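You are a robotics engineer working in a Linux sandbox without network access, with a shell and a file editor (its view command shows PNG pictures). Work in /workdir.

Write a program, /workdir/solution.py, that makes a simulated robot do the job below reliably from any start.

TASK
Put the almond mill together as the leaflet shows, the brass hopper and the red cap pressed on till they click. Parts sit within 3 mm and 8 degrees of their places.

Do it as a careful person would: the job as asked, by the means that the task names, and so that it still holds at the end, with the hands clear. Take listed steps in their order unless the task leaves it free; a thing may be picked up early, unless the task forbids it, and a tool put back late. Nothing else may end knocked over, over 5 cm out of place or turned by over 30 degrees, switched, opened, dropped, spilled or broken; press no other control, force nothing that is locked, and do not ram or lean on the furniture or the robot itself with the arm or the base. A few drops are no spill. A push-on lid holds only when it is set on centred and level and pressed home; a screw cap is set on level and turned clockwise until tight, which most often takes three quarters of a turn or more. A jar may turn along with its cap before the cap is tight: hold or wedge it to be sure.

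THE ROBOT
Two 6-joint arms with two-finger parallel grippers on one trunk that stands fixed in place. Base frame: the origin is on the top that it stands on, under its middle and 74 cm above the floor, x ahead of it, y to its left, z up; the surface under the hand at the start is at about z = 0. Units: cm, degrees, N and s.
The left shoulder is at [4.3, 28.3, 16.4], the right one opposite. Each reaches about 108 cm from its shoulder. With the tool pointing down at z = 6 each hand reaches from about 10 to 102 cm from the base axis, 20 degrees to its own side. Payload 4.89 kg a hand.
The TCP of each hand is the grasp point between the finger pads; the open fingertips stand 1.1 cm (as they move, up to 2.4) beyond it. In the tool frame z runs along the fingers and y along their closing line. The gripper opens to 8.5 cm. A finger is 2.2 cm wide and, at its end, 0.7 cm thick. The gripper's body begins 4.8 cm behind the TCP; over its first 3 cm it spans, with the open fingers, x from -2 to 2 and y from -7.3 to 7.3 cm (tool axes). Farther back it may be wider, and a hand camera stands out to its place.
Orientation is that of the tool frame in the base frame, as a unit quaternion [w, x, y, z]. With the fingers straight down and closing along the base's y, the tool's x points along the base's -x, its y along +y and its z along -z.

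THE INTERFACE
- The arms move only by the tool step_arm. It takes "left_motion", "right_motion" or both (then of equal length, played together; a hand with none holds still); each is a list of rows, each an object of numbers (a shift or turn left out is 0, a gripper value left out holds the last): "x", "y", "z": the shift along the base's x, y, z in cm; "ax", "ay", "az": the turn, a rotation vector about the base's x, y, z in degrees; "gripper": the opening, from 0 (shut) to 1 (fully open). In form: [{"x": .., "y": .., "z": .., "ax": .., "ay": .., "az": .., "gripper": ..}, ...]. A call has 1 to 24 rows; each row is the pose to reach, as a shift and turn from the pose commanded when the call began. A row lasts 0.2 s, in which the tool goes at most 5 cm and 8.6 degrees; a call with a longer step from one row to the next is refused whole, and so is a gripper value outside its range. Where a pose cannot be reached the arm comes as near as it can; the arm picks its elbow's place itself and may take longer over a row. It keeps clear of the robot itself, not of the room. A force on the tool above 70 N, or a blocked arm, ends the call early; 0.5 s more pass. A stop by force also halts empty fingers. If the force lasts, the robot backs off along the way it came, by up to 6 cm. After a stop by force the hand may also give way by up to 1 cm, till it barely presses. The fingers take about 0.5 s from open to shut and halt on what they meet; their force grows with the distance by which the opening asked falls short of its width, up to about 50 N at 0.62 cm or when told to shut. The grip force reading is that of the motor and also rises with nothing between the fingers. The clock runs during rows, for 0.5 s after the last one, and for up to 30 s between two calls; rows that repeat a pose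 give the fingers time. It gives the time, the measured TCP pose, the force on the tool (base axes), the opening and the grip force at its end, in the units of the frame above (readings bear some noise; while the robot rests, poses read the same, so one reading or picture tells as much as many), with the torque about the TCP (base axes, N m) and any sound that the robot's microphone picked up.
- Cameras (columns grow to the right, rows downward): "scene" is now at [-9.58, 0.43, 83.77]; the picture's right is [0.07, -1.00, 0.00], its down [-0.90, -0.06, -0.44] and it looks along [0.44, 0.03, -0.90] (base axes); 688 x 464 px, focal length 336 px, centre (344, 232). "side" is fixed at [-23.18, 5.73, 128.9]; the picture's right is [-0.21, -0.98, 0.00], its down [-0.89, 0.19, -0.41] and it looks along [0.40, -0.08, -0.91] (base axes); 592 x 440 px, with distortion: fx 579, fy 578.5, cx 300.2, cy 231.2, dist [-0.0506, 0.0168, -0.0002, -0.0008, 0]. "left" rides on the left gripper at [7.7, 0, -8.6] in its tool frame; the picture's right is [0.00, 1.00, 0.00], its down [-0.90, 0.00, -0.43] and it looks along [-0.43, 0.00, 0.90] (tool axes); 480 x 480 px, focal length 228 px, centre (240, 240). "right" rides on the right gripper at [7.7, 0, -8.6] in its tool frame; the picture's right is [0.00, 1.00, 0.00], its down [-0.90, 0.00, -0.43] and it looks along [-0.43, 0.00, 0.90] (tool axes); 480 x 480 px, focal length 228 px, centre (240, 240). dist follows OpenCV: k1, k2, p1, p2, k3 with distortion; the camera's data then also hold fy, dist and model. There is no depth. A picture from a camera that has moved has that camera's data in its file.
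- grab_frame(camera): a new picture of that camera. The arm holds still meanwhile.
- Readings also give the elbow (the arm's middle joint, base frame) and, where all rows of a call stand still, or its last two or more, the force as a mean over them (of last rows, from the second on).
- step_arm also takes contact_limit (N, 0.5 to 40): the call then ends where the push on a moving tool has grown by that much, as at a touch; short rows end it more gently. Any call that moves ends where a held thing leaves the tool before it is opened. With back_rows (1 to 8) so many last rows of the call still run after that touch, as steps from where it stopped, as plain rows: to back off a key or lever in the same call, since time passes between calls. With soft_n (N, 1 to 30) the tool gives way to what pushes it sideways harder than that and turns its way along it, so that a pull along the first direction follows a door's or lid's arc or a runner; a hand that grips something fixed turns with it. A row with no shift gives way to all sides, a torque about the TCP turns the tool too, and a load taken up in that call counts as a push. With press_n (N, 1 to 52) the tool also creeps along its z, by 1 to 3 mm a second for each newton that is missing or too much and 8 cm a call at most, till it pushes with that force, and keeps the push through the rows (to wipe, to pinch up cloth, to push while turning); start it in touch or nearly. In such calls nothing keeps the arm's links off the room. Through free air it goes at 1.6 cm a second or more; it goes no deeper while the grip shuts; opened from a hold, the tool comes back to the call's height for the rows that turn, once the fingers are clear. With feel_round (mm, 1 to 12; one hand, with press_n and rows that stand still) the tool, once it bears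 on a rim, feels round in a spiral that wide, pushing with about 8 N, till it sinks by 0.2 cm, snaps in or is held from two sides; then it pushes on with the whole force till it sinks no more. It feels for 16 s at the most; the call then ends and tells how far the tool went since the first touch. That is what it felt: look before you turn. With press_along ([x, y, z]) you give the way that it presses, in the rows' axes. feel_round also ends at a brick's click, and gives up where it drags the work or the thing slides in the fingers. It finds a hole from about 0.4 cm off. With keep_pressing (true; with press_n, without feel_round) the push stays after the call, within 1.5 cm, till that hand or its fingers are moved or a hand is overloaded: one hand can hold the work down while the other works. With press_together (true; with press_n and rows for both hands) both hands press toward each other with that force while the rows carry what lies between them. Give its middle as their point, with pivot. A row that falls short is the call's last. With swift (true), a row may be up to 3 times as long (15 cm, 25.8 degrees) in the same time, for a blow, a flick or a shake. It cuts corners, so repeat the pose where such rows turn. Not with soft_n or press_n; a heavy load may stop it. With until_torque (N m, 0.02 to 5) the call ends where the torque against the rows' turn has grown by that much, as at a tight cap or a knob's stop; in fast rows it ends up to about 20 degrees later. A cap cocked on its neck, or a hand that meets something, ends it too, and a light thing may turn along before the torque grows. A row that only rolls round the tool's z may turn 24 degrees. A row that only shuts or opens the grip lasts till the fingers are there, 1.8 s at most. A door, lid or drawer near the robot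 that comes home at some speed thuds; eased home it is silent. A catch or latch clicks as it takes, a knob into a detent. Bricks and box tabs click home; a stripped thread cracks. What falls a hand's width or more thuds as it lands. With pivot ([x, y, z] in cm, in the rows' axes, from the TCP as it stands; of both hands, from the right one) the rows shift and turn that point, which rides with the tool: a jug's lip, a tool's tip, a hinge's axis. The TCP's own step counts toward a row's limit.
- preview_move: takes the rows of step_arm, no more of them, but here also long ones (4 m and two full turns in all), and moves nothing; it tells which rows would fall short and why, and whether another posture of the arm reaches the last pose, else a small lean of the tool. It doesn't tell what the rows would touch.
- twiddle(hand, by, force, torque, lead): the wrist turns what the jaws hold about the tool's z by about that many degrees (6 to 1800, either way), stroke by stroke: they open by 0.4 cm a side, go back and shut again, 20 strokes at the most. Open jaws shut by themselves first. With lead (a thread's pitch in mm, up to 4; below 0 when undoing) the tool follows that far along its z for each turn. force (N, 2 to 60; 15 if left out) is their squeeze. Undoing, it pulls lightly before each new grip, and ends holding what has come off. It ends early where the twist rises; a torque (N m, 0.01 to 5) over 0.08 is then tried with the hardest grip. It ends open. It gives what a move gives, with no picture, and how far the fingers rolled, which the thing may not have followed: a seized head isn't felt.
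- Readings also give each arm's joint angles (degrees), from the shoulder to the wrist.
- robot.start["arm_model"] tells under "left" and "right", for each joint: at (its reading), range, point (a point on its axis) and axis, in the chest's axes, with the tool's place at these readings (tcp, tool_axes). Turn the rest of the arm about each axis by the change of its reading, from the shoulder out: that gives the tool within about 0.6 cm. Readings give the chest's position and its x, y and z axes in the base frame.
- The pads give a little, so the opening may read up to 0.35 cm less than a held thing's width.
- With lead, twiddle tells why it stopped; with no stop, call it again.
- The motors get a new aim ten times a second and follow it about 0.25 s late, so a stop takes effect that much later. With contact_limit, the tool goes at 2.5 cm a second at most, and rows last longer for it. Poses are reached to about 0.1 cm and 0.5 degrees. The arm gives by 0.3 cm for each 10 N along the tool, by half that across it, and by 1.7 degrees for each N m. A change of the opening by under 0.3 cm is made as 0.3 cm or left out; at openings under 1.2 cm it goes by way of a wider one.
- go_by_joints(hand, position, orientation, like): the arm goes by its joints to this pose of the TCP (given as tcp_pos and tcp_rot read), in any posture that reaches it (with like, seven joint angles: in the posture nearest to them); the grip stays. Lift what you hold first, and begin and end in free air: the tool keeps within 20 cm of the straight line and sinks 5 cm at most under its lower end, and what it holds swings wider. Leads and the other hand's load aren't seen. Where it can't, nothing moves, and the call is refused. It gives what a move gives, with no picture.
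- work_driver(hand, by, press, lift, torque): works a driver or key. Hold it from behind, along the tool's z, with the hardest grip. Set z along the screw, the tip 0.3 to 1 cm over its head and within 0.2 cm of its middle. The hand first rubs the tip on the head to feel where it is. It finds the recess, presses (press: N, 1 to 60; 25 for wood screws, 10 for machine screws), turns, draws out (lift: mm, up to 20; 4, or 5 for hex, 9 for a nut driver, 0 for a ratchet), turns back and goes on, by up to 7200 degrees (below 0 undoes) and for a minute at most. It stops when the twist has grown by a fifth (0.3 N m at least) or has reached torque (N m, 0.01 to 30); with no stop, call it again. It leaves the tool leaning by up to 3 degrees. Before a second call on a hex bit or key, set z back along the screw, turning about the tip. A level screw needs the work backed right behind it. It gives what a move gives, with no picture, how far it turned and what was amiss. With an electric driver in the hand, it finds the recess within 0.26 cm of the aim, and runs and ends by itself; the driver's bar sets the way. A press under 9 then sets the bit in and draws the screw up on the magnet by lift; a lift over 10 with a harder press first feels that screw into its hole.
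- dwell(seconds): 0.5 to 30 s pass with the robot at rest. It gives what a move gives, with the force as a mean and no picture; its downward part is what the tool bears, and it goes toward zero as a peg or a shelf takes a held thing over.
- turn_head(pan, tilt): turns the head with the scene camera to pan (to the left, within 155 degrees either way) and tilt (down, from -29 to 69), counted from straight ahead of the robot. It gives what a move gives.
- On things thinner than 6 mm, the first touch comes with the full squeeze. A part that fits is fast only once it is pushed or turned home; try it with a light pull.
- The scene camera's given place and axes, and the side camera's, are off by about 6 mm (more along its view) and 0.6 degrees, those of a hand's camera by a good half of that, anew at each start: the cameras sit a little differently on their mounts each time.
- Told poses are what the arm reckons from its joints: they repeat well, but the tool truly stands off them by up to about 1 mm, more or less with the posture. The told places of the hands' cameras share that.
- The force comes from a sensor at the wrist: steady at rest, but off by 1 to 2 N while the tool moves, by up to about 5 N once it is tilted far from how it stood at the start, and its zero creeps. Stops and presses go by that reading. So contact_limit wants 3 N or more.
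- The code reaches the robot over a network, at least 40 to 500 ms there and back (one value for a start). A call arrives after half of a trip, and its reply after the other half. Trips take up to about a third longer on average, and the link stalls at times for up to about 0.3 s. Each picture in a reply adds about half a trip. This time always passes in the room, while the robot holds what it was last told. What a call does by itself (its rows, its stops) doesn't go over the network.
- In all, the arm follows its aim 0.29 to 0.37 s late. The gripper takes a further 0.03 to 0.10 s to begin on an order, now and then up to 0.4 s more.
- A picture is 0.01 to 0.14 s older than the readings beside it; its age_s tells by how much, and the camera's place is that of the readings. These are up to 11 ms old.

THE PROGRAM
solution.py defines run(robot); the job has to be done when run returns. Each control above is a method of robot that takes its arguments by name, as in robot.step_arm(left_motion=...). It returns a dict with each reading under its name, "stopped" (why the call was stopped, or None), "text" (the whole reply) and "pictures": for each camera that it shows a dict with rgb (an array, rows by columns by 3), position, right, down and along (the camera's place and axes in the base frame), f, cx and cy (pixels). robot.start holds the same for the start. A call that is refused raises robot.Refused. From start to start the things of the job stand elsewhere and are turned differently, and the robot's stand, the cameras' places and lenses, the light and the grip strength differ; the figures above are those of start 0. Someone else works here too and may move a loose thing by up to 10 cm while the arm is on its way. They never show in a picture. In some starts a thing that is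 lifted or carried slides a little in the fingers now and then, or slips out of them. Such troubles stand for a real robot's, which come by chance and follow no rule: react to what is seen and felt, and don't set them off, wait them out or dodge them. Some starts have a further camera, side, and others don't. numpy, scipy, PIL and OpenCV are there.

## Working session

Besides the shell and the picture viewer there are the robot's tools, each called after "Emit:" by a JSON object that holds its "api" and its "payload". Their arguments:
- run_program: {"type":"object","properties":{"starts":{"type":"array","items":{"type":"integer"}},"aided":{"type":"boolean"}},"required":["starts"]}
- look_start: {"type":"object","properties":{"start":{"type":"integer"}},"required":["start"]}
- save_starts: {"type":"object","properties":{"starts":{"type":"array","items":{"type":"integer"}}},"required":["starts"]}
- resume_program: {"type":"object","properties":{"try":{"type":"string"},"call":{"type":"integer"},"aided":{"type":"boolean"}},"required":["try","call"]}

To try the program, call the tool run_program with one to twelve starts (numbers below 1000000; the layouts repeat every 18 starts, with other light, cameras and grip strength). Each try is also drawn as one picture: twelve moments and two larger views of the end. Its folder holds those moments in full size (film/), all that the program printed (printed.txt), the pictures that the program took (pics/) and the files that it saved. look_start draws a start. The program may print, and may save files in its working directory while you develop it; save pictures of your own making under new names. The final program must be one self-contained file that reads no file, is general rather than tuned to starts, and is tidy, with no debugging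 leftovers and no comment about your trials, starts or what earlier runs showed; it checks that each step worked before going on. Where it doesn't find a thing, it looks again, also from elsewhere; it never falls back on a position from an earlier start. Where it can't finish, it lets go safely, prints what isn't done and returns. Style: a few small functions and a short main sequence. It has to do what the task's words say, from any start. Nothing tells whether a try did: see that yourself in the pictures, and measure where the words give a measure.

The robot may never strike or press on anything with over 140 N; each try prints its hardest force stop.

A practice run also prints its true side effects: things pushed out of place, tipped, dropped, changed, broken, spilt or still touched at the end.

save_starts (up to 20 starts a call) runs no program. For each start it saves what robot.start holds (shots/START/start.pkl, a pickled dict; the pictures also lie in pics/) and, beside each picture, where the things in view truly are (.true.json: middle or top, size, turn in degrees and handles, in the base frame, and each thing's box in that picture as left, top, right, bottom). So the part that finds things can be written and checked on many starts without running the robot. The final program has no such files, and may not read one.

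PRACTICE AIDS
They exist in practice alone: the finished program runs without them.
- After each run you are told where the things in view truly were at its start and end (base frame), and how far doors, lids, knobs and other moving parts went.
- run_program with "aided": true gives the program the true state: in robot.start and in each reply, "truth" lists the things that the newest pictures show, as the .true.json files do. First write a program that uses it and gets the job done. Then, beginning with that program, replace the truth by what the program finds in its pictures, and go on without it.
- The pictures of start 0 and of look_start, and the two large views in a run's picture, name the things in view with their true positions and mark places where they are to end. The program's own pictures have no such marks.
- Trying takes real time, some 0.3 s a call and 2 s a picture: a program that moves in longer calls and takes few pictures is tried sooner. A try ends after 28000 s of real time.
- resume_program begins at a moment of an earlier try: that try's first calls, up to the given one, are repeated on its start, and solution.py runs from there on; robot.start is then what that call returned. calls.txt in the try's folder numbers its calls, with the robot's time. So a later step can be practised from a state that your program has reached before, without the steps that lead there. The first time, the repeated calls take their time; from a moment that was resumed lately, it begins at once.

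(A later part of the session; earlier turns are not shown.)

Emit:
{"api": "run_program", "payload": {"starts": [1,2,3,4,6,11,13,15], "aided": true}}

```text
start 1: the program ran to its end; ended at 725 s after 398 calls; force stops 0; side effects: none; picture: runs/014_start1/film.png
truly, at the start (base frame, cm): mill foot middle [40.5, 2.3, 1.4], turned -101.0 degrees; catch cup middle [39.5, 32.3, 3.8], turned -174.0 degrees; burr housing middle [36.2, 15.8, 2.3], turned 88.0 degrees; ring burr middle [23.5, 28.9, 1.8], turned 99.0 degrees; burr spindle middle [43.3, 19.5, 6.6], turned -85.0 degrees; hopper lid middle [24.5, -22.4, 1.8], turned -172.0 degrees; mill crank middle [34.5, -11.4, 2.1], turned -138.0 degrees; wooden grip middle [20.0, -16.0, 1.8], turned -64.0 degrees; hopper middle [44.7, -20.5, 4.1], turned 29.0 degrees; spindle cap middle [24.9, -29.4, 1.8], turned -72.0 degrees; mill leaflet middle [62.5, 6.1, 13.3], turned -92.0 degrees; crank board middle [37.3, -21.8, 1.0], turned -94.0 degrees; mill parts board middle [36.9, 24.5, 1.2], turned -85.0 degrees; napkin middle [38.6, -53.8, 3.2], its own corners [[39.8, -46.5, 0.0], [44.9, -54.2, 0.4], [37.7, -61.8, 0.1], [34.3, -54.5, 3.5]], 19% lying open
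truly, at the end (base frame, cm): mill foot middle [40.5, 2.3, 1.4], turned -101.0 degrees; catch cup middle [40.5, 2.4, 4.0], turned 169.0 degrees; burr housing middle [40.5, 2.4, 7.2], turned 79.0 degrees; ring burr middle [40.5, 2.4, 8.3], turned 139.0 degrees; burr spindle middle [40.5, 2.4, 11.4], turned -95.0 degrees; hopper lid middle [40.5, 2.4, 13.8], turned 176.0 degrees; mill crank middle [40.1, -1.3, 16.5], turned -95.0 degrees; wooden grip middle [39.8, -5.0, 17.5], turned -72.0 degrees; hopper middle [40.5, 2.4, 10.3], turned 29.0 degrees; spindle cap middle [40.5, 2.3, 16.9], turned -76.0 degrees; mill leaflet middle [62.5, 6.1, 13.3], turned -92.0 degrees; mill parts board middle [36.9, 24.5, 1.2], turned -85.0 degrees; crank board middle [37.3, -21.8, 1.0], turned -94.0 degrees
hopper: the right arm fell short of its goal
spindle cap: the right arm fell short of its goal
Traceback (most recent call last):
  File "solution.py", line 1381, in run
    try: _run(robot)
         ~~~~^^^^^^^
  File "solution.py", line 1321, in run
    press(bench, part)
    ~~~~~^^^^^^^^^^^^^
  File "solution.py", line 1269, in press
    hand.move(raised(hand.aim, 3), stride=0.6)
    ~~~~~~~~~^^^^^^^^^^^^^^^^^^^^^^^^^^^^^^^^^
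  File "solution.py", line 709, in move
    raise Trouble(f"the {self.side} arm fell short of its goal")
<run_path>.Trouble: the right arm fell short of its goal

start 2: the program ran to its end; ended at 688 s after 435 calls; force stops 4, the hardest at 111 N; side effects: none; picture: runs/014_start2/film.png
truly, at the start (base frame, cm): mill foot middle [34.7, 1.2, 1.4], turned 73.0 degrees; catch cup middle [43.7, 32.2, 3.5], turned 6.0 degrees; burr housing middle [21.6, 29.1, 2.3], turned 170.0 degrees; ring burr middle [29.7, 32.9, 2.1], turned 40.0 degrees; burr spindle middle [35.2, 18.5, 6.6], turned -96.0 degrees; hopper lid middle [19.2, -31.6, 1.6], turned 39.0 degrees; mill crank middle [30.5, -22.0, 2.5], turned 149.0 degrees; wooden grip middle [25.9, -10.3, 2.8], turned 66.0 degrees; hopper middle [40.1, -11.8, 4.1], turned -180.0 degrees; spindle cap middle [42.2, -33.9, 0.8], turned -39.0 degrees; mill leaflet middle [57.2, -1.3, 13.3], turned -90.0 degrees; mill parts board middle [29.7, 24.6, 1.2], turned -96.0 degrees; crank board middle [32.0, -21.5, 1.0], turned -90.0 degrees
truly, at the end (base frame, cm): mill foot middle [34.7, 1.2, 1.4], turned 73.0 degrees; catch cup middle [34.7, 1.2, 4.0], turned -17.0 degrees; burr housing middle [34.7, 1.3, 7.2], turned 163.0 degrees; ring burr middle [34.6, 1.3, 8.3], turned 42.0 degrees; burr spindle middle [29.3, -12.2, 3.1], turned 81.0 degrees; hopper lid middle [31.1, -13.8, 3.7], turned 46.0 degrees; mill crank middle [35.7, -13.4, 3.2], turned 43.0 degrees; wooden grip middle [20.8, -1.1, 1.2], turned 171.0 degrees; hopper middle [34.6, 1.4, 10.3], turned -176.0 degrees; spindle cap middle [34.9, 1.2, 8.0], turned -166.0 degrees; napkin middle [31.9, -56.8, 2.6], its own corners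 [[33.2, -48.9, 1.3], [38.6, -55.2, 0.2], [32.2, -63.2, 0.0], [29.0, -57.9, 2.3]], 17% lying open; mill parts board middle [29.7, 24.6, 1.2], turned -96.0 degrees; crank board middle [30.6, -21.2, 1.0], turned -89.0 degrees
hopper: the right arm fell short of its goal
spindle cap: the right arm fell short of its goal
spindle cap: the mill does not show
spindle cap: the right arm fell short of its goal
spindle cap: the right arm fell short of its goal
spindle cap: the right arm fell short of its goal
spindle cap: the right arm fell short of its goal
spindle cap: it is nowhere to be seen
not done: spindle cap

start 3: the program ran to its end; ended at 835 s after 506 calls; force stops 1, the hardest at 79 N; side effects: none; picture: runs/014_start3/film.png
truly, at the start (base frame, cm): mill foot middle [35.6, 0.5, 1.4], turned -20.0 degrees; catch cup middle [46.6, 32.7, 3.8], turned 12.0 degrees; burr housing middle [32.9, 31.1, 2.3], turned -164.0 degrees; ring burr middle [24.6, 21.2, 1.8], turned -116.0 degrees; burr spindle middle [43.6, 22.3, 6.6], turned -85.0 degrees; hopper lid middle [24.5, -32.4, 1.6], turned 44.0 degrees; mill crank middle [49.9, -29.0, 1.5], turned -95.0 degrees; wooden grip middle [37.3, -26.0, 2.8], turned -160.0 degrees; hopper middle [33.2, -16.8, 4.1], turned 10.0 degrees; spindle cap middle [52.3, -20.2, 0.8], turned 161.0 degrees; mill leaflet middle [62.4, 2.1, 13.3], turned -92.0 degrees; crank board middle [37.0, -21.5, 1.0], turned -90.0 degrees; mill parts board middle [37.1, 27.2, 1.2], turned -85.0 degrees
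truly, at the end (base frame, cm): mill foot middle [35.6, 0.5, 1.4], turned -20.0 degrees; catch cup middle [35.5, 0.5, 4.0], turned -20.0 degrees; burr housing middle [35.5, 0.6, 7.2], turned 160.0 degrees; ring burr middle [35.4, 0.6, 8.3], turned -80.0 degrees; burr spindle middle [32.4, -9.9, 2.5], turned 103.0 degrees; hopper lid middle [35.2, -11.1, 3.7], turned 51.0 degrees; mill crank middle [39.3, -9.2, 2.8], turned 63.0 degrees; wooden grip middle [37.2, -25.9, 2.8], turned -160.0 degrees; hopper middle [35.4, 0.6, 10.3], turned 12.0 degrees; spindle cap middle [33.7, -15.8, 1.8], turned 64.0 degrees; crank board middle [36.9, -21.4, 1.0], turned -90.0 degrees; mill parts board middle [37.2, 27.3, 1.2], turned -85.0 degrees; mill leaflet middle [62.5, 2.0, 13.3], turned -92.0 degrees; napkin middle [38.6, -53.8, 3.2], its own corners [[39.8, -46.5, 0.0], [44.9, -54.2, 0.4], [37.7, -61.8, 0.1], [34.3, -54.5, 3.5]], 19% lying open
hopper: the right arm fell short of its goal
spindle cap: it is no longer there
spindle cap: the right arm fell short of its goal
spindle cap: the mill does not show
spindle cap: the right arm fell short of its goal
spindle cap: the fingers met something
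spindle cap: the fingers did not close on it
not done: spindle cap
Traceback (most recent call last):
  File "solution.py", line 1381, in run
    try: _run(robot)
         ~~~~^^^^^^^
  File "solution.py", line 1323, in run
    bench.travel(bench.hand.rest)
    ~~~~~~~~~~~~^^^^^^^^^^^^^^^^^
  File "solution.py", line 840, in travel
    hand.move(end, opening)
    ~~~~~~~~~^^^^^^^^^^^^^^
  File "solution.py", line 709, in move
    raise Trouble(f"the {self.side} arm fell short of its goal")
<run_path>.Trouble: the right arm fell short of its goal

start 4: the program ran to its end; ended at 666 s after 328 calls; force stops 0; side effects: none; picture: runs/014_start4/film.png
truly, at the start (base frame, cm): mill foot middle [25.4, 6.5, 1.4], turned -176.0 degrees; catch cup middle [39.4, 34.0, 3.8], turned -160.0 degrees; burr housing middle [19.9, 32.3, 2.3], turned -53.0 degrees; ring burr middle [13.7, 21.7, 1.8], turned 113.0 degrees; burr spindle middle [32.7, 22.5, 6.6], turned -95.0 degrees; hopper lid middle [14.5, -15.3, 1.6], turned -95.0 degrees; mill crank middle [21.2, -23.6, 2.6], turned -140.0 degrees; wooden grip middle [38.7, -13.8, 2.8], turned 11.0 degrees; hopper middle [31.6, -6.4, 4.1], turned 35.0 degrees; spindle cap middle [13.6, -7.5, 0.8], turned -83.0 degrees; mill leaflet middle [52.6, 5.0, 13.3], turned -90.0 degrees; crank board middle [27.8, -16.9, 1.0], turned -90.0 degrees
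truly, at the end (base frame, cm): mill foot middle [25.4, 6.5, 1.4], turned -176.0 degrees; catch cup middle [25.4, 6.5, 4.0], turned -176.0 degrees; burr housing middle [25.5, 6.5, 7.2], turned 4.0 degrees; ring burr middle [25.5, 6.5, 8.3], turned 123.0 degrees; burr spindle middle [25.5, 6.4, 11.4], turned -89.0 degrees; hopper lid middle [25.5, 6.4, 13.8], turned -95.0 degrees; mill crank middle [25.5, 2.8, 16.5], turned -90.0 degrees; wooden grip middle [25.5, -1.0, 17.5], turned 11.0 degrees; hopper middle [25.5, 6.5, 10.3], turned 29.0 degrees; spindle cap middle [25.4, 6.3, 16.9], turned -80.0 degrees; mill parts board middle [27.2, 28.5, 1.2], turned -94.0 degrees; mill leaflet middle [52.6, 5.0, 13.3], turned -90.0 degrees; crank board middle [27.8, -16.9, 1.0], turned -90.0 degrees
hopper: the right arm fell short of its goal
spindle cap: the right arm fell short of its goal
Traceback (most recent call last):
  File "solution.py", line 1381, in run
    try: _run(robot)
         ~~~~^^^^^^^
  File "solution.py", line 1321, in run
    press(bench, part)
    ~~~~~^^^^^^^^^^^^^
  File "solution.py", line 1269, in press
    hand.move(raised(hand.aim, 3), stride=0.6)
    ~~~~~~~~~^^^^^^^^^^^^^^^^^^^^^^^^^^^^^^^^^
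  File "solution.py", line 709, in move
    raise Trouble(f"the {self.side} arm fell short of its goal")
<run_path>.Trouble: the right arm fell short of its goal

start 6: the program ran to its end; ended at 645 s after 404 calls; force stops 0; side effects: none; picture: runs/014_start6/film.png
truly, at the start (base frame, cm): mill foot middle [23.8, 0.8, 1.4], turned -132.0 degrees; catch cup middle [39.6, 27.8, 3.5], turned -89.0 degrees; burr housing middle [26.0, 28.3, 2.3], turned 90.0 degrees; ring burr middle [22.7, 36.2, 1.8], turned 53.0 degrees; burr spindle middle [31.9, 17.8, 6.6], turned -93.0 degrees; hopper lid middle [15.1, -16.7, 1.8], turned -31.0 degrees; mill crank middle [25.9, -28.0, 2.5], turned -55.0 degrees; wooden grip middle [32.4, -32.1, 2.8], turned 18.0 degrees; hopper middle [35.3, -23.8, 4.1], turned -4.0 degrees; spindle cap middle [36.5, -7.8, 0.8], turned -87.0 degrees; mill leaflet middle [52.9, 2.1, 13.3], turned -90.0 degrees; crank board middle [27.6, -22.0, 1.0], turned -91.0 degrees; mill parts board middle [26.2, 23.6, 1.2], turned -93.0 degrees; napkin middle [28.6, -53.8, 3.2], its own corners [[29.8, -46.5, 0.0], [34.9, -54.2, 0.4], [27.7, -61.8, 0.1], [24.3, -54.5, 3.5]], 19% lying open
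truly, at the end (base frame, cm): mill foot middle [23.8, 0.8, 1.4], turned -132.0 degrees; catch cup middle [23.9, 0.8, 4.0], turned -132.0 degrees; burr housing middle [23.8, 0.8, 7.2], turned 138.0 degrees; ring burr middle [23.9, 0.8, 8.3], turned 78.0 degrees; burr spindle middle [23.8, 0.8, 11.4], turned -130.0 degrees; hopper lid middle [23.8, 0.8, 13.8], turned -23.0 degrees; mill crank middle [21.4, -2.1, 16.5], turned -130.0 degrees; wooden grip middle [19.0, -5.0, 17.5], turned 10.0 degrees; hopper middle [23.8, 0.8, 10.3], turned -5.0 degrees; spindle cap middle [23.7, 0.7, 16.9], turned -61.0 degrees; mill parts board middle [26.2, 23.5, 1.2], turned -93.0 degrees; crank board middle [27.6, -21.9, 1.0], turned -91.0 degrees; mill leaflet middle [52.9, 2.1, 13.3], turned -90.0 degrees
hopper: the right arm fell short of its goal
spindle cap: the right arm fell short of its goal
Traceback (most recent call last):
  File "solution.py", line 1381, in run
    try: _run(robot)
         ~~~~^^^^^^^
  File "solution.py", line 1321, in run
    press(bench, part)
    ~~~~~^^^^^^^^^^^^^
  File "solution.py", line 1269, in press
    hand.move(raised(hand.aim, 3), stride=0.6)
    ~~~~~~~~~^^^^^^^^^^^^^^^^^^^^^^^^^^^^^^^^^
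  File "solution.py", line 709, in move
    raise Trouble(f"the {self.side} arm fell short of its goal")
<run_path>.Trouble: the right arm fell short of its goal

start 11: the program ran to its end; ended at 913 s after 541 calls; force stops 1, the hardest at 112 N; side effects: none; picture: runs/014_start11/film.png
truly, at the start (base frame, cm): mill foot middle [32.5, 4.4, 1.4], turned 101.0 degrees; catch cup middle [21.9, 40.7, 3.6], turned -30.0 degrees; burr housing middle [23.3, 30.6, 2.3], turned -157.0 degrees; ring burr middle [30.0, 16.1, 1.7], turned -23.0 degrees; burr spindle middle [38.9, 24.0, 6.6], turned -86.0 degrees; hopper lid middle [21.8, -20.4, 2.0], turned 59.0 degrees; mill crank middle [40.7, -12.9, 2.5], turned -147.0 degrees; wooden grip middle [42.3, -20.6, 2.8], turned -44.0 degrees; hopper middle [32.7, -25.7, 4.1], turned -80.0 degrees; spindle cap middle [15.9, -12.0, 0.8], turned -166.0 degrees; mill leaflet middle [57.6, 2.5, 13.3], turned -92.0 degrees; crank board middle [32.2, -18.0, 1.0], turned -82.0 degrees; mill parts board middle [32.5, 29.0, 1.2], turned -86.0 degrees; napkin middle [33.6, -48.8, 3.2], its own corners [[34.8, -41.5, 0.0], [39.9, -49.2, 0.4], [32.7, -56.8, 0.1], [29.3, -49.5, 3.5]], 19% lying open
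truly, at the end (base frame, cm): mill foot middle [32.5, 4.4, 1.4], turned 101.0 degrees; catch cup middle [32.5, 4.3, 4.0], turned 10.0 degrees; burr housing middle [32.5, 4.3, 7.2], turned -169.0 degrees; ring burr middle [32.4, 4.4, 8.3], turned 11.0 degrees; burr spindle middle [22.1, -13.5, 3.3], turned -58.0 degrees; hopper lid middle [21.4, -13.9, 3.5], turned 142.0 degrees; mill crank middle [28.5, -13.6, 1.8], turned -55.0 degrees; wooden grip middle [40.5, -20.3, 2.8], turned -44.0 degrees; hopper middle [32.5, 4.3, 10.3], turned -79.0 degrees; spindle cap middle [32.5, 4.8, 8.0], turned -25.0 degrees; napkin middle [33.6, -48.8, 3.2], its own corners [[34.8, -41.5, 0.0], [39.9, -49.2, 0.4], [32.7, -56.8, 0.1], [29.3, -49.5, 3.5]], 19% lying open; mill parts board middle [32.5, 29.1, 1.2], turned -86.0 degrees; crank board middle [29.6, -17.8, 1.0], turned -81.0 degrees
catch cup: it is no longer there
catch cup: the fingers did not close on it
catch cup: it is no longer there
hopper: the right arm fell short of its goal
spindle cap: the right arm fell short of its goal
spindle cap: the mill does not show
spindle cap: the right arm fell short of its goal
spindle cap: it is nowhere to be seen
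not done: spindle cap

start 13: the program ran to its end; ended at 716 s after 423 calls; force stops 0; side effects: none; picture: runs/014_start13/film.png
truly, at the start (base frame, cm): mill foot middle [32.8, 4.9, 1.4], turned -93.0 degrees; catch cup middle [32.5, 17.1, 3.8], turned -81.0 degrees; burr housing middle [18.7, 20.4, 2.0], turned -35.0 degrees; ring burr middle [42.8, 16.8, 1.8], turned 48.0 degrees; burr spindle middle [38.0, 23.0, 6.6], turned -90.0 degrees; hopper lid middle [28.6, -17.1, 2.0], turned 176.0 degrees; mill crank middle [26.8, -27.8, 2.2], turned -75.0 degrees; wooden grip middle [17.4, -15.6, 1.2], turned -136.0 degrees; hopper middle [39.2, -7.3, 4.1], turned -179.0 degrees; spindle cap middle [32.1, -3.8, 0.9], turned 180.0 degrees; mill leaflet middle [57.0, 6.0, 13.3], turned -90.0 degrees; mill parts board middle [32.0, 28.5, 1.2], turned -90.0 degrees; crank board middle [32.0, -16.5, 1.0], turned -90.0 degrees
truly, at the end (base frame, cm): mill foot middle [32.8, 4.9, 1.4], turned -93.0 degrees; catch cup middle [32.9, 4.9, 4.0], turned -93.0 degrees; burr housing middle [32.9, 5.0, 7.2], turned -3.0 degrees; ring burr middle [32.8, 5.0, 8.3], turned 57.0 degrees; burr spindle middle [32.9, 5.0, 11.4], turned -122.0 degrees; hopper lid middle [32.9, 5.0, 13.9], turned 166.0 degrees; mill crank middle [31.0, 2.0, 16.7], turned -122.0 degrees; wooden grip middle [17.4, -15.6, 1.2], turned -136.0 degrees; hopper middle [32.9, 5.0, 10.4], turned -175.0 degrees; spindle cap middle [32.9, 5.0, 16.9], turned 128.0 degrees; napkin middle [33.6, -48.8, 3.2], its own corners [[34.8, -41.5, 0.0], [39.9, -49.2, 0.4], [32.7, -56.8, 0.1], [29.3, -49.5, 3.5]], 19% lying open; mill parts board middle [32.0, 28.5, 1.2], turned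 -90.0 degrees; crank board middle [32.0, -16.5, 1.0], turned -90.0 degrees
hopper: the right arm fell short of its goal
spindle cap: the right arm fell short of its goal
spindle cap: the right arm fell short of its goal
spindle cap: the right arm fell short of its goal
spindle cap: the right arm fell short of its goal
spindle cap: the right arm fell short of its goal
spindle cap: the right arm fell short of its goal
spindle cap: the right arm fell short of its goal
spindle cap: the right arm fell short of its goal
spindle cap: the right arm fell short of its goal
not done: spindle cap

start 15: the program ran to its end; ended at 747 s after 381 calls; force stops 0; side effects: none; picture: runs/014_start15/film.png
truly, at the start (base frame, cm): mill foot middle [37.0, -11.1, 1.4], turned -93.0 degrees; catch cup middle [32.6, 20.6, 3.8], turned -110.0 degrees; burr housing middle [27.9, 11.2, 2.3], turned 70.0 degrees; ring burr middle [27.2, 2.2, 1.7], turned 7.0 degrees; burr spindle middle [36.5, 10.1, 6.6], turned -87.0 degrees; hopper lid middle [21.8, -23.5, 2.0], turned -153.0 degrees; mill crank middle [23.5, -35.0, 2.5], turned 59.0 degrees; wooden grip middle [47.9, -41.4, 1.2], turned -93.0 degrees; hopper middle [40.3, -23.0, 4.1], turned 151.0 degrees; spindle cap middle [33.3, -38.3, 1.8], turned 22.0 degrees; mill leaflet middle [57.1, -12.6, 13.3], turned -93.0 degrees; crank board middle [31.7, -31.7, 1.0], turned -89.0 degrees; napkin middle [33.6, -63.8, 3.2], its own corners [[34.8, -56.5, 0.0], [39.9, -64.1, 0.4], [32.7, -71.8, 0.1], [29.4, -64.5, 3.5]], 19% lying open; mill parts board middle [30.2, 15.2, 1.2], turned -87.0 degrees
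truly, at the end (base frame, cm): mill foot middle [37.0, -11.1, 1.4], turned -93.0 degrees; catch cup middle [37.1, -11.1, 4.0], turned -93.0 degrees; burr housing middle [37.1, -11.1, 7.1], turned 87.0 degrees; ring burr middle [37.2, -11.1, 8.3], turned 27.0 degrees; burr spindle middle [37.1, -11.2, 11.4], turned -89.0 degrees; hopper lid middle [37.2, -11.2, 13.8], turned -157.0 degrees; mill crank middle [37.2, -14.9, 16.5], turned -89.0 degrees; wooden grip middle [37.2, -18.6, 17.5], turned -176.0 degrees; hopper middle [37.1, -11.1, 10.3], turned 150.0 degrees; spindle cap middle [37.2, -11.3, 16.9], turned 18.0 degrees; mill leaflet middle [57.1, -12.6, 13.3], turned -93.0 degrees; crank board middle [31.7, -31.7, 1.0], turned -89.0 degrees; mill parts board middle [30.2, 15.2, 1.2], turned -87.0 degrees
burr housing: it is no longer there
hopper: the right arm fell short of its goal
spindle cap: the right arm fell short of its goal
Traceback (most recent call last):
  File "solution.py", line 1381, in run
    try: _run(robot)
         ~~~~^^^^^^^
  File "solution.py", line 1321, in run
    press(bench, part)
    ~~~~~^^^^^^^^^^^^^
  File "solution.py", line 1269, in press
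    hand.move(raised(hand.aim, 3), stride=0.6)
    ~~~~~~~~~^^^^^^^^^^^^^^^^^^^^^^^^^^^^^^^^^
  File "solution.py", line 709, in move
    raise Trouble(f"the {self.side} arm fell short of its goal")
<run_path>.Trouble: the right arm fell short of its goal
```

```bash
cd /workdir; grep -v preview runs/014_start2/notes.txt | sed -n '/ spindle burr spindle/,$p' | cut -c1-200 | head -40; for s in 3 11 13; do echo == $s;  grep -E "lowered|pressed|EVENT|PRINT| spindle burr|put down" runs/014_start$s/notes.txt | sed -n '/ spindle burr spindle/,$p' | cut -c1-170 | head -22; done
```

```text
[222 360s] spindle burr spindle v63 sup 0.51 at [34.9  1.3 11.5] err [0.1  0.07 0.11] tilt 0/0 dyaw 1
[227 368s] pregrasp mill crank v64 sup 0.62 at [ 30.5 -21.9   2.8] err [0.05 0.07 0.26] tilt 6/6 dyaw 0 lean 0 yaw -16 tcp [0.   0.   2.68] open 4.4 handle 0
[229 372s] gripped w 2.0 F [ 0.4 -0.1  0.9] 
[234 378s] held mill crank v65 sup 0.59 sc 0.58/0.57 change [ 0.02  0.06  0.01  0.04  0.63 -1.58]  err [-0.03  0.    0.24] tilt 1/2 dyaw -0
[236 380s] held mill crank v66 sup 0.64 sc 0.63/0.59 change [-0.01  0.01  0.01 -0.13 -0.15 -0.  ]  err [0.08 0.01 0.22] tilt 0/1 dyaw -1
[236 380s] tracked 0.75 burr spindle v66 sup 0.55 at [34.9  1.3 11.5] err [0.09 0.07 0.13] tilt 0/0 dyaw 1
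[239 389s] lowered [0. 0.] short 0.16 w 2.0 F [0.  0.1 0.6] touch
[246 397s] located mill crank v68 sup 0.70 at [31.3  2.3 16.5] err [0.11 0.05 0.06] tilt 3/5 dyaw 0
[246 397s] seated? mill crank [-0.12  0.06 -0.   -0.   -0.46 -0.01] 110/130 [-0.06  0.04 -0.02 -0.84 -3.17  0.1 ]
[246 397s] seated? mill crank [-0.06  0.03  0.   -0.87 -3.22  0.04] 132/130 [-0.06  0.04 -0.02 -0.84 -3.17  0.1 ]
[250 405s] located spindle cap v70 sup 0.69 at [ 42.3 -33.8   0.7] err [ 0.07  0.08 -0.09] tilt 0/0
[254 410s] spindle burr spindle v72 sup 0.48 at [34.8  1.3 11.5] err [-0.04  0.09  0.13] tilt 0/1 dyaw -3
[259 419s] pregrasp spindle cap v73 sup 0.46 at [ 42.2 -33.8   0.7] err [ 0.04  0.1  -0.08] tilt 0/0 lean 0 yaw 94 tcp [ 0.   -0.35  2.74] open 4.2 handle 0
[261 422s] gripped w 1.8 F [-0.3  0.6  0.2] 
[265 428s] held spindle cap v74 sup 0.52 sc 0.50/0.40 change [-0.05  0.08  0.    0.01 -0.07  0.01]  err [0.11 0.03 0.08] tilt 0/0
[267 430s] held spindle cap v75 sup 0.53 sc 0.52/0.44 change [-0.02  0.01  0.   -0.01 -0.12  0.01]  err [ 0.08  0.07 -0.  ] tilt 0/0
[267 430s] tracked 0.70 burr spindle v75 sup 0.46 at [34.8  1.3 11.5] err [-0.02  0.07  0.07] tilt 0/1 dyaw -3
[270 437s] lowered [0. 0.] short 0.03 w 1.8 F [ 0.1 -0.4  0.8] touch
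[276 443s] located spindle cap v77 sup 0.69 at [34.7  1.3 17.1] err [0.04 0.02 0.06] tilt 2/1
[276 443s] seated? spindle cap [-0.04  0.07  0.   -0.01 -0.07 -0.12] 74/79 [-0.    0.08  0.02  0.82 -2.04 -6.69]
[279 452s] EVENT  {'heard': 'snap', 'at': [34.89, 1.41, 19.93]}
[279 452s] pressed 20 -0.29 w 0.0 F [-0.7 -0.6 20.2] 
[280 454s] PRINT spindle cap: the right arm fell short of its goal
[284 458s] located spindle cap v79 sup 0.72 at [34.7  1.3 16.9] err [0.04 0.01 0.04] tilt 2/1
[284 458s] seated? spindle cap [-0.07  0.07 -0.01 -0.07 -0.11  0.04] 69/84 [-0.04  0.03 -0.12 -1.91 -0.95  6.26]
[284 458s] seated? spindle cap [-0.05  0.04 -0.01 -1.92 -1.01  6.29] 73/84 [-0.04  0.03 -0.12 -1.91 -0.95  6.26]
[288 463s] spindle burr spindle v81 sup 0.00 at [34.7  1.3 11.5] err [-0.05  0.11  0.13] tilt 0/1 dyaw 42
[292 467s] pregrasp spindle cap v82 sup 0.56 at [34.7  1.3 16.9] err [0.03 0.01 0.04] tilt 2/1 lean 0 yaw 16 tcp [-0.   -0.    2.74] open 4.2 handle 0
[294 470s] gripped w 1.8 F [-0.4  0.   0.9] 
[298 474s] held spindle cap v83 sup 0.52 sc 0.49/0.47 change [ 0.07  0.07  0.01  0.03 -0.05 -0.01]  err [-0.02  0.05  0.08] tilt 0/15
[298 474s] mill searched mill foot v83 sup 0.55 at [34.8  1.3  1.5] err [0.09 0.08 0.1 ] tilt 0/0 dyaw -0
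[298 474s] PRINT spindle cap: the mill does not show
[301 480s] EVENT stopped in row 4 (right hand): the force on the tool passed its limit  {'at': [40.91, -1.5, 25.36]}
[301 480s] PRINT spindle cap: the right arm fell short of its goal
[304 485s] EVENT stopped in row 9 (right hand): the force on the tool passed its limit  {'at': [39.45, -13.57, 13.67]}
[304 485s] PRINT spindle cap: the right arm fell short of its goal
[307 490s] EVENT stopped in row 5 (right hand): the force on the tool passed its limit  {'at': [39.74, -15.29, 13.58]}
[307 490s] PRINT spindle cap: the right arm fell short of its goal
[310 493s] EVENT stopped in row 5 (right hand): the force on the tool passed its limit  {'heard': 'pop', 'at': [39.76, -15.81, 12.98]}
[310 493s] PRINT spindle cap: the right arm fell short of its goal
== 3
[226 391s] spindle burr spindle v65 sup 0.47 at [35.5  0.7 11.5] err [-0.02  0.09  0.1 ] tilt 0/0 dyaw -1
[235 410s] put down at [ 41.24 -18.85   5.35] tool tilt 0 part 0 w 0.8 F [ 0.1 -1.4  3. ] 
[245 421s] spindle burr spindle v70 sup 0.43 at [35.5  0.7 11.5] err [-0.    0.07  0.14] tilt 0/0 dyaw -3
[261 450s] lowered [0. 0.] short -0.06 w 2.0 F [-0.1 -0.3  1. ] touch
[276 473s] spindle burr spindle v79 sup 0.45 at [35.4  0.6 11.5] err [-0.02  0.03  0.14] tilt 0/1 dyaw -1
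[288 497s] put down at [ 35.93 -16.     3.55] tool tilt 50 part 90 w 1.68 F [-2.  -1.1  1. ] touch
[298 510s] spindle burr spindle v84 sup 0.42 at [35.4  0.7 11.5] err [-0.01  0.05  0.14] tilt 0/1 dyaw 0
[303 518s] PRINT spindle cap: it is no longer there
[324 548s] spindle burr spindle v95 sup 0.42 at [35.4  0.6 11.6] err [-0.03  0.05  0.15] tilt 0/1 dyaw -8
[337 573s] put down at [ 35.94 -16.     3.39] tool tilt 50 part 10 w 1.79 F [-1.8 -1.4  0.5] touch
[347 586s] spindle burr spindle v100 sup 0.44 at [35.4  0.6 11.5] err [-0.02  0.05  0.07] tilt 0/1 dyaw -4
[364 615s] lowered [0. 0.] short 0.06 w 1.79 F [0.4 0.  0.9] touch
[373 631s] pressed 20 -0.15 w 0.0 F [ 0.   0.  19.2] 
[374 633s] EVENT  {'heard': 'snap', 'at': [35.49, 0.82, 19.93]}
[374 633s] pressed 35 -0.27 w 0.0 F [-0.7 -1.3 35.6] 
[375 636s] PRINT spindle cap: the right arm fell short of its goal
[384 647s] spindle burr spindle v109 sup 0.00 at [35.4  0.6 11.5] err [-0.04  0.03  0.13] tilt 0/1 dyaw 42
[394 660s] PRINT spindle cap: the mill does not show
[397 667s] EVENT stopped in row 4 (right hand): the force on the tool passed its limit  {'at': [42.38, -2.75, 24.87]}
[397 667s] PRINT spindle cap: the right arm fell short of its goal
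[400 672s] EVENT  {'heard': 'pop', 'at': [42.16, -15.92, 7.18]}
[401 674s] put down at [ 42.09 -16.07   7.23] tool tilt 0 part 0 w 1.76 F [ 0.9 -0.1  2.2] touch
== 11
[270 456s] spindle burr spindle v84 sup 0.55 at [32.3  4.5 11.5] err [-0.05 -0.04  0.11] tilt 0/0 dyaw -6
[286 482s] lowered [0. 0.] short 0.98 w 2.01 F [ 0.1 -0.8  0.3] touch
[290 489s] lowered [-0.04  0.04] short 0.02 w 2.01 F [ 0.1 -0.6  1.7] touch
[307 516s] spindle burr spindle v94 sup 0.52 at [32.4  4.4 11.5] err [-0.01 -0.04  0.07] tilt 0/1 dyaw -2
[320 543s] put down at [ 22.11 -12.     3.59] tool tilt 40 part 90 w 1.67 F [ 0.2 -0.6 -1.5] touch
[334 564s] spindle burr spindle v99 sup 0.50 at [32.4  4.4 11.5] err [-0.01 -0.03  0.05] tilt 0/1 dyaw -3
[347 590s] put down at [ 24.29 -12.     3.52] tool tilt 40 part 0 w 1.77 F [ 0.1 -1.4 -2.6] touch
[361 611s] spindle burr spindle v104 sup 0.48 at [32.4  4.3 11.5] err [ 0.   -0.12  0.09] tilt 0/1 dyaw 2
[378 640s] lowered [0. 0.] short 0.03 w 1.8 F [ 0.  -0.4  1.7] touch
[387 656s] EVENT  {'heard': 'snap', 'at': [32.42, 4.39, 19.91]}
[387 656s] pressed 20 -0.25 w 0.0 F [-1.1  0.2 20.4] 
[388 658s] PRINT spindle cap: the right arm fell short of its goal
[396 668s] spindle burr spindle v113 sup 0.00 at [32.4  4.3 11.5] err [ 0.01 -0.14  0.08] tilt 0/1 dyaw -43
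[406 681s] PRINT spindle cap: the mill does not show
[410 691s] EVENT stopped in row 7 (right hand): the force on the tool passed its limit  {'heard': 'pop', 'at': [35.24, -13.82, 12.81]}
[410 691s] PRINT spindle cap: the right arm fell short of its goal
[414 699s] put down at [ 34.05 -13.97   3.54] tool tilt 0 part 0 w 1.77 F [ 0.3 -0.3  0.5] 
[427 716s] spindle burr spindle v119 sup 0.16 at [32.5  4.2 11.2] err [10.36 17.75  7.85] tilt 0/106 dyaw 25
[444 745s] lowered [0. 0.] short -0.20 w 1.8 F [ 0.2 -0.8  0.3] 
[445 746s] EVENT  {'heard': 'thud', 'at': [32.42, 4.25, 18.86]}
[540 909s] PRINT spindle cap: it is nowhere to be seen
[540 909s] PRINT not done: spindle cap
== 13
[208 334s] spindle burr spindle v61 sup 0.46 at [32.8  5.  11.5] err [0.11 0.1  0.11] tilt 0/0 dyaw -3
[225 365s] lowered [0. 0.] short 0.07 w 2.0 F [ 0.1 -0.3  1.2] touch
[254 405s] spindle burr spindle v76 sup 0.44 at [32.9  4.9 11.5] err [ 0.05 -0.03  0.11] tilt 0/1 dyaw 9
[258 418s] EVENT  {'heard': 'pop', 'at': [32.49, -4.61, 7.74]}
[258 418s] PRINT spindle cap: the right arm fell short of its goal
[259 420s] PRINT spindle cap: the right arm fell short of its goal
[271 437s] spindle burr spindle v80 sup 0.47 at [32.8  4.9 11.6] err [ 0.12 -0.09  0.21] tilt 0/1 dyaw 0
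[284 469s] put down at [ 29.66 -12.     3.91] tool tilt 20 part 90 w 1.81 F [0.2 0.3 0.3] touch
[299 489s] spindle burr spindle v85 sup 0.38 at [32.8  4.9 11.6] err [ 0.06 -0.06  0.22] tilt 0/1 dyaw 3
[312 514s] put down at [ 28.17 -12.     3.49] tool tilt 45 part 5 w 1.81 F [0.  1.6 0.4] touch
[327 536s] spindle burr spindle v90 sup 0.36 at [32.8  4.9 11.6] err [ 0.05 -0.06  0.2 ] tilt 0/1 dyaw 3
[344 564s] lowered [0. 0.] short -0.04 w 1.76 F [-0.4 -0.5  1.7] touch
[353 579s] pressed 20 -0.23 w 0.0 F [ 0.   0.1 21.5] 
[354 582s] EVENT  {'heard': 'snap', 'at': [32.93, 4.98, 19.94]}
[354 582s] pressed 35 -0.35 w 0.0 F [ 0.8 -0.2 34.8] 
[355 584s] PRINT spindle cap: the right arm fell short of its goal
[363 598s] pressed 20 -0.25 w 0.0 F [-0.2 -1.1 20.2] 
[364 600s] pressed 35 -0.28 w 0.0 F [-1.2 -2.  35.1] 
[365 602s] pressed 52 -0.30 w 0.0 F [-0.3 -3.2 49.8] 
[366 604s] PRINT spindle cap: the right arm fell short of its goal
[374 619s] pressed 20 -0.25 w 0.0 F [-0.8 -1.6 21.5] 
[375 621s] pressed 35 -0.29 w 0.0 F [-1.7 -1.8 35.4] 
```

```bash
cd /workdir; for s in 1 4 6 15; do echo == $s;  grep -E "lowered|pressed|EVENT|held wooden|tracked .* mill crank|put down" runs/014_start$s/notes.txt | sed "s/stopped in row.*muc//; s/ w [0-9.]* F.*//" | cut -c1-150 ; done; grep -v preview runs/014_start13/notes.txt | sed -n '/^.225 /,/^.284 /p' | cut -c1-190
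```

```text
== 1
[49 109s] lowered [0. 0.] short 0.93
[53 114s] lowered [-0.04  0.04] short 1.09
[57 120s] lowered [ 0.01 -0.08] short 1.16
[61 127s] lowered [0.06 0.08] short -0.04
[88 169s] lowered [0. 0.] short -0.03
[113 211s] lowered [0. 0.] short 0.27
[138 253s] lowered [0. 0.] short -0.01
[163 301s] lowered [0. 0.] short 0.05
[174 321s] pressed 20 0.01
[175 324s] EVENT  {'heard': 'snap', 'at': [40.63, 2.39, 15.59]}
[175 324s] pressed 35 -0.08
[176 325s] EVENT stopped in row 6 (right hand): the held thing left the tool; the comma {'at': [40.49, 2.28, 16.58]}
[205 375s] lowered [0. 0.] short 0.36
[209 380s] lowered [-0.04  0.04] short 0.39
[213 387s] lowered [ 0.01 -0.08] short -0.00
[241 434s] put down at [ 29.18 -15.47   5.12] tool tilt 5 part 5
[270 486s] lowered [0. 0.] short 0.08
[304 548s] lowered [0. 0.] short 0.04
[313 565s] EVENT  {'heard': 'snap', 'at': [40.66, 2.27, 20.0]}
[313 565s] pressed 20 -0.22
[331 601s] put down at [ 21.18 -10.     2.67] tool tilt 30 part 90
[348 632s] put down at [ 28.38 -14.     4.58] tool tilt 55 part 5
[364 656s] held wooden grip v96 sup 0.68 sc 0.68/0.48 change [-0.01  0.05 -0.   -0.01  0.14  0.02]  err [0.22 0.07 0.09] tilt 0/0
[366 659s] held wooden grip v97 sup 0.74 sc 0.73/0.56 change [-0.   -0.01 -0.   -0.02 -0.27  0.04]  err [ 0.22  0.12 -0.02] tilt 0/0
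[366 659s] tracked 0.67 mill crank v97 sup 0.61 at [40.3 -1.3 16.5] err [0.16 0.06 0.02] tilt 0/3 dyaw -0
[369 666s] EVENT stopped in row 11 (right hand): the force on the tool changed by as mu {'heard': 'pop', 'at': [39.89, -5.07, 21.45]}
[369 666s] lowered [0. 0.] short 1.97
[370 668s] EVENT  {'heard': 'snap', 'at': [39.89, -5.07, 21.84]}
[371 668s] held wooden grip v98 sup 0.71 sc 0.71/0.51 change [ 0.01 -0.   -0.01  0.01  0.05  0.02]  err [0.21 0.11 0.06] tilt 0/0
[373 672s] lowered [-0.04  0.04] short 1.96
[375 673s] held wooden grip v99 sup 0.70 sc 0.70/0.50 change [ 0.   -0.   -0.    0.04  0.03  0.02]  err [0.17 0.05 0.05] tilt 0/0
[377 680s] lowered [ 0.01 -0.08] short 0.15
[387 700s] pressed 20 0.40
[388 702s] pressed 35 0.37
[389 704s] EVENT stopped in row 7 (right hand): the held thing left the tool; the comma {'at': [40.66, 2.54, 15.99]}
[389 704s] pressed 52 0.37
[395 718s] pressed 20 -0.09
[396 720s] pressed 35 -0.11
[397 722s] pressed 52 -0.13
== 4
[51 121s] lowered [0. 0.] short 1.92
[55 128s] lowered [-0.04  0.04] short 1.64
[59 134s] lowered [ 0.01 -0.08] short 1.89
[63 140s] lowered [0.06 0.08] short 1.96
[67 148s] lowered [-0.11 -0.02] short 0.69
[93 194s] lowered [0. 0.] short -0.01
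[119 241s] lowered [0. 0.] short 0.21
[144 290s] lowered [0. 0.] short -0.05
[169 343s] lowered [0. 0.] short -0.01
[180 366s] EVENT  {'heard': 'snap', 'at': [25.54, 6.51, 15.58]}
[180 366s] pressed 20 -0.13
[181 368s] EVENT stopped in row 4 (right hand): the held thing left the tool; the comma {'at': [25.47, 6.38, 16.83]}
[207 421s] lowered [0. 0.] short -0.20
[239 486s] lowered [0. 0.] short 0.03
[273 553s] lowered [0. 0.] short 0.08
[282 572s] pressed 20 -0.12
[283 574s] EVENT  {'heard': 'snap', 'at': [25.57, 6.36, 19.96]}
[283 574s] pressed 35 -0.23
[302 608s] held wooden grip v84 sup 0.79 sc 0.79/0.63 change [ 0.    0.03  0.    0.04 -0.36 -0.06]  err [0.04 0.04 0.02] tilt 1/0
[304 612s] held wooden grip v85 sup 0.83 sc 0.83/0.66 change [-0.    0.   -0.    0.04 -0.2  -0.06]  err [0.   0.03 0.06] tilt 1/0
[304 612s] tracked 0.67 mill crank v85 sup 0.61 at [25.5  2.7 16.5] err [0.02 0.07 0.03] tilt 1/3 dyaw -1
[307 620s] EVENT stopped in row 11 (right hand): the force on the tool changed by as mu {'heard': 'pop', 'at': [25.65, -1.07, 21.45]}
[307 620s] lowered [0. 0.] short 1.96
[308 622s] EVENT  {'heard': 'snap', 'at': [25.64, -1.08, 21.87]}
[309 622s] held wooden grip v86 sup 0.75 sc 0.74/0.57 change [ 0.01  0.   -0.    0.03  0.05 -0.05]  err [-0.    0.11  0.05] tilt 1/0
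[311 626s] lowered [-0.04  0.04] short 1.99
[313 628s] held wooden grip v87 sup 0.77 sc 0.76/0.60 change [-0.   -0.   -0.    0.02 -0.07 -0.08]  err [-0.04 -0.05 -0.02] tilt 1/0
[315 635s] lowered [ 0.01 -0.08] short 0.15
[325 658s] pressed 20 0.41
[326 660s] pressed 35 0.36
[327 664s] pressed 52 -1.29
[328 666s] EVENT stopped in row 7 (right hand): the held thing left the tool; the comma {'at': [25.51, 6.41, 16.19]}
== 6
[49 102s] lowered [0. 0.] short 0.08
[75 141s] lowered [0. 0.] short 0.02
[97 173s] put down at [34.94 30.    4.53] tool tilt 30 part 0
[119 205s] lowered [0. 0.] short 0.02
[144 244s] lowered [0. 0.] short -0.05
[169 288s] lowered [0. 0.] short 0.00
[180 307s] pressed 20 -0.07
[181 309s] EVENT  {'heard': 'snap', 'at': [23.73, 1.03, 15.55]}
[181 309s] pressed 35 -0.15
[182 311s] EVENT stopped in row 6 (right hand): the held thing left the tool; the comma {'at': [23.58, 0.88, 16.64]}
[224 356s] lowered [0. 0.] short -0.03
[248 396s] put down at [ 33.47 -22.55   5.53] tool tilt 0 part 0
[273 432s] lowered [0. 0.] short 0.04
[299 479s] put down at [ 32.11 -14.     3.74] tool tilt 40 part 90
[322 513s] put down at [ 24.32 -15.03   3.41] tool tilt 50 part 10
[351 558s] lowered [0. 0.] short 0.13
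[360 573s] EVENT  {'heard': 'snap', 'at': [23.78, 0.95, 19.96]}
[360 573s] pressed 20 -0.16
[378 600s] held wooden grip v98 sup 0.73 sc 0.72/0.57 change [ 0.02  0.14 -0.    0.07 -0.08 -0.06]  err [-0.03  0.12 -0.01] tilt 0/0
[380 602s] held wooden grip v99 sup 0.78 sc 0.78/0.59 change [ 0.    0.01 -0.   -0.    0.02 -0.07]  err [0.06 0.15 0.  ] tilt 0/0
[380 602s] tracked 0.70 mill crank v99 sup 0.65 at [21.3 -1.9 16.5] err [ 0.03  0.09 -0.01] tilt 1/3 dyaw 0
[383 609s] EVENT stopped in row 10 (right hand): the force on the tool changed by as mu {'heard': 'pop', 'at': [18.9, -4.83, 21.41]}
[383 609s] lowered [0. 0.] short 1.96
[384 610s] EVENT  {'heard': 'snap', 'at': [18.89, -4.85, 21.84]}
[385 610s] held wooden grip v100 sup 0.69 sc 0.68/0.56 change [ 0.02  0.02 -0.01 -0.11  0.29 -0.06]  err [0.02 0.13 0.02] tilt 0/0
[387 614s] lowered [-0.04  0.04] short 2.00
[389 615s] held wooden grip v101 sup 0.71 sc 0.71/0.53 change [ 0.01  0.   -0.01 -0.1   0.25 -0.03]  err [0.09 0.16 0.05] tilt 0/0
[391 621s] lowered [ 0.01 -0.08] short 0.15
[401 638s] pressed 20 0.44
[402 641s] pressed 35 0.41
[403 643s] pressed 52 0.26
[404 645s] EVENT stopped in row 7 (right hand): the held thing left the tool; the comma {'at': [23.74, 0.97, 16.57]}
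== 15
[49 115s] lowered [0. 0.] short 0.03
[96 202s] lowered [0. 0.] short -0.06
[121 246s] lowered [0. 0.] short 0.03
[146 292s] lowered [0. 0.] short -0.20
[168 333s] lowered [0. 0.] short -0.03
[194 386s] lowered [0. 0.] short 0.05
[205 407s] EVENT  {'heard': 'snap', 'at': [36.92, -11.11, 15.56]}
[205 407s] pressed 20 -0.08
[206 408s] EVENT stopped in row 4 (right hand): the held thing left the tool; the comma {'at': [36.79, -11.19, 16.53]}
[232 458s] lowered [0. 0.] short 0.08
[266 522s] lowered [0. 0.] short -0.04
[300 588s] lowered [0. 0.] short 0.06
[309 606s] pressed 20 -0.15
[310 608s] EVENT  {'heard': 'snap', 'at': [37.03, -11.0, 19.9]}
[310 608s] pressed 35 -0.28
[336 662s] put down at [ 31.19 -26.6    4.38] tool tilt 55 part 5
[355 693s] held wooden grip v97 sup 0.74 sc 0.72/0.57 change [ 0.04  0.08 -0.    0.04  0.08 -0.  ]  err [-0.05  0.05  0.12] tilt 0/0
[357 696s] held wooden grip v98 sup 0.69 sc 0.69/0.51 change [ 0.01  0.   -0.01 -0.05 -0.02  0.  ]  err [-0.02  0.05  0.02] tilt 1/0
[357 696s] tracked 0.70 mill crank v98 sup 0.67 at [ 36.9 -14.8  16.5] err [ 0.    0.1  -0.02] tilt 1/3 dyaw -0
[360 704s] lowered [0. 0.] short 2.15
[362 705s] held wooden grip v99 sup 0.65 sc 0.65/0.45 change [ 0.   -0.   -0.01  0.    0.03  0.  ]  err [-0.12  0.13  0.09] tilt 1/0
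[364 710s] EVENT  {'heard': 'pop', 'at': [36.89, -18.53, 21.55]}
[364 710s] lowered [-0.04  0.04] short 2.13
[365 711s] EVENT  {'heard': 'snap', 'at': [36.88, -18.51, 22.0]}
[366 711s] held wooden grip v100 sup 0.65 sc 0.65/0.48 change [ 0.01  0.   -0.01  0.04 -0.04 -0.01]  err [-0.07  0.07 -0.03] tilt 1/0
[368 718s] lowered [ 0.01 -0.08] short 0.15
[378 740s] pressed 20 0.38
[379 742s] pressed 35 0.36
[380 745s] pressed 52 0.21
[381 746s] EVENT stopped in row 6 (right hand): the held thing left the tool; the comma {'at': [36.96, -11.12, 16.45]}
[225 365s] lowered [0. 0.] short 0.07 w 2.0 F [ 0.1 -0.3  1.2] touch
[232 374s] located mill crank v66 sup 0.68 at [32.8  1.1 16.4] err [ 0.03 -0.05 -0.02] tilt 2/5 dyaw -0
[232 374s] seated? mill crank [ 0.02 -0.15 -0.    0.38  0.09  3.31] 126/129 [ 0.03 -0.17 -0.12  2.03  0.24  3.29]
[236 381s] not recognised spindle cap v68 sup 0.24 at [ 25.5 -21.8   2.6] err [ -6.58 -18.02   1.68] tilt 82/88
[244 391s] stock walls [68.64 73.84] 0.69 cap 0.56 grip 0.74
[249 399s] located spindle cap v74 sup 0.45 at [32.1 -3.8  0.8] err [ 0.03 -0.03 -0.14] tilt 0/88
[254 405s] spindle burr spindle v76 sup 0.44 at [32.9  4.9 11.5] err [ 0.05 -0.03  0.11] tilt 0/1 dyaw 9
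[258 418s] EVENT  {'heard': 'pop', 'at': [32.49, -4.61, 7.74]}
[258 418s] PRINT spindle cap: the right arm fell short of its goal
[259 420s] PRINT spindle cap: the right arm fell short of its goal
[266 432s] located spindle cap v78 sup 0.61 at [32.1 -3.9  0.9] err [ 0.03 -0.11 -0.01] tilt 90/88
[271 437s] spindle burr spindle v80 sup 0.47 at [32.8  4.9 11.6] err [ 0.12 -0.09  0.21] tilt 0/1 dyaw 0
[276 450s] pregrasp spindle cap v81 sup 0.53 at [32.1 -3.9  0.9] err [ 0.01 -0.11 -0.01] tilt 90/88 lean 110 yaw 88 tcp [ 0.   -1.99  0.4 ] open 4.2 handle 0
[278 454s] gripped w 1.81 F [ 0.5 -2.5  0.2] 
[284 469s] put down at [ 29.66 -12.     3.91] tool tilt 20 part 90 w 1.81 F [0.2 0.3 0.3] touch
```

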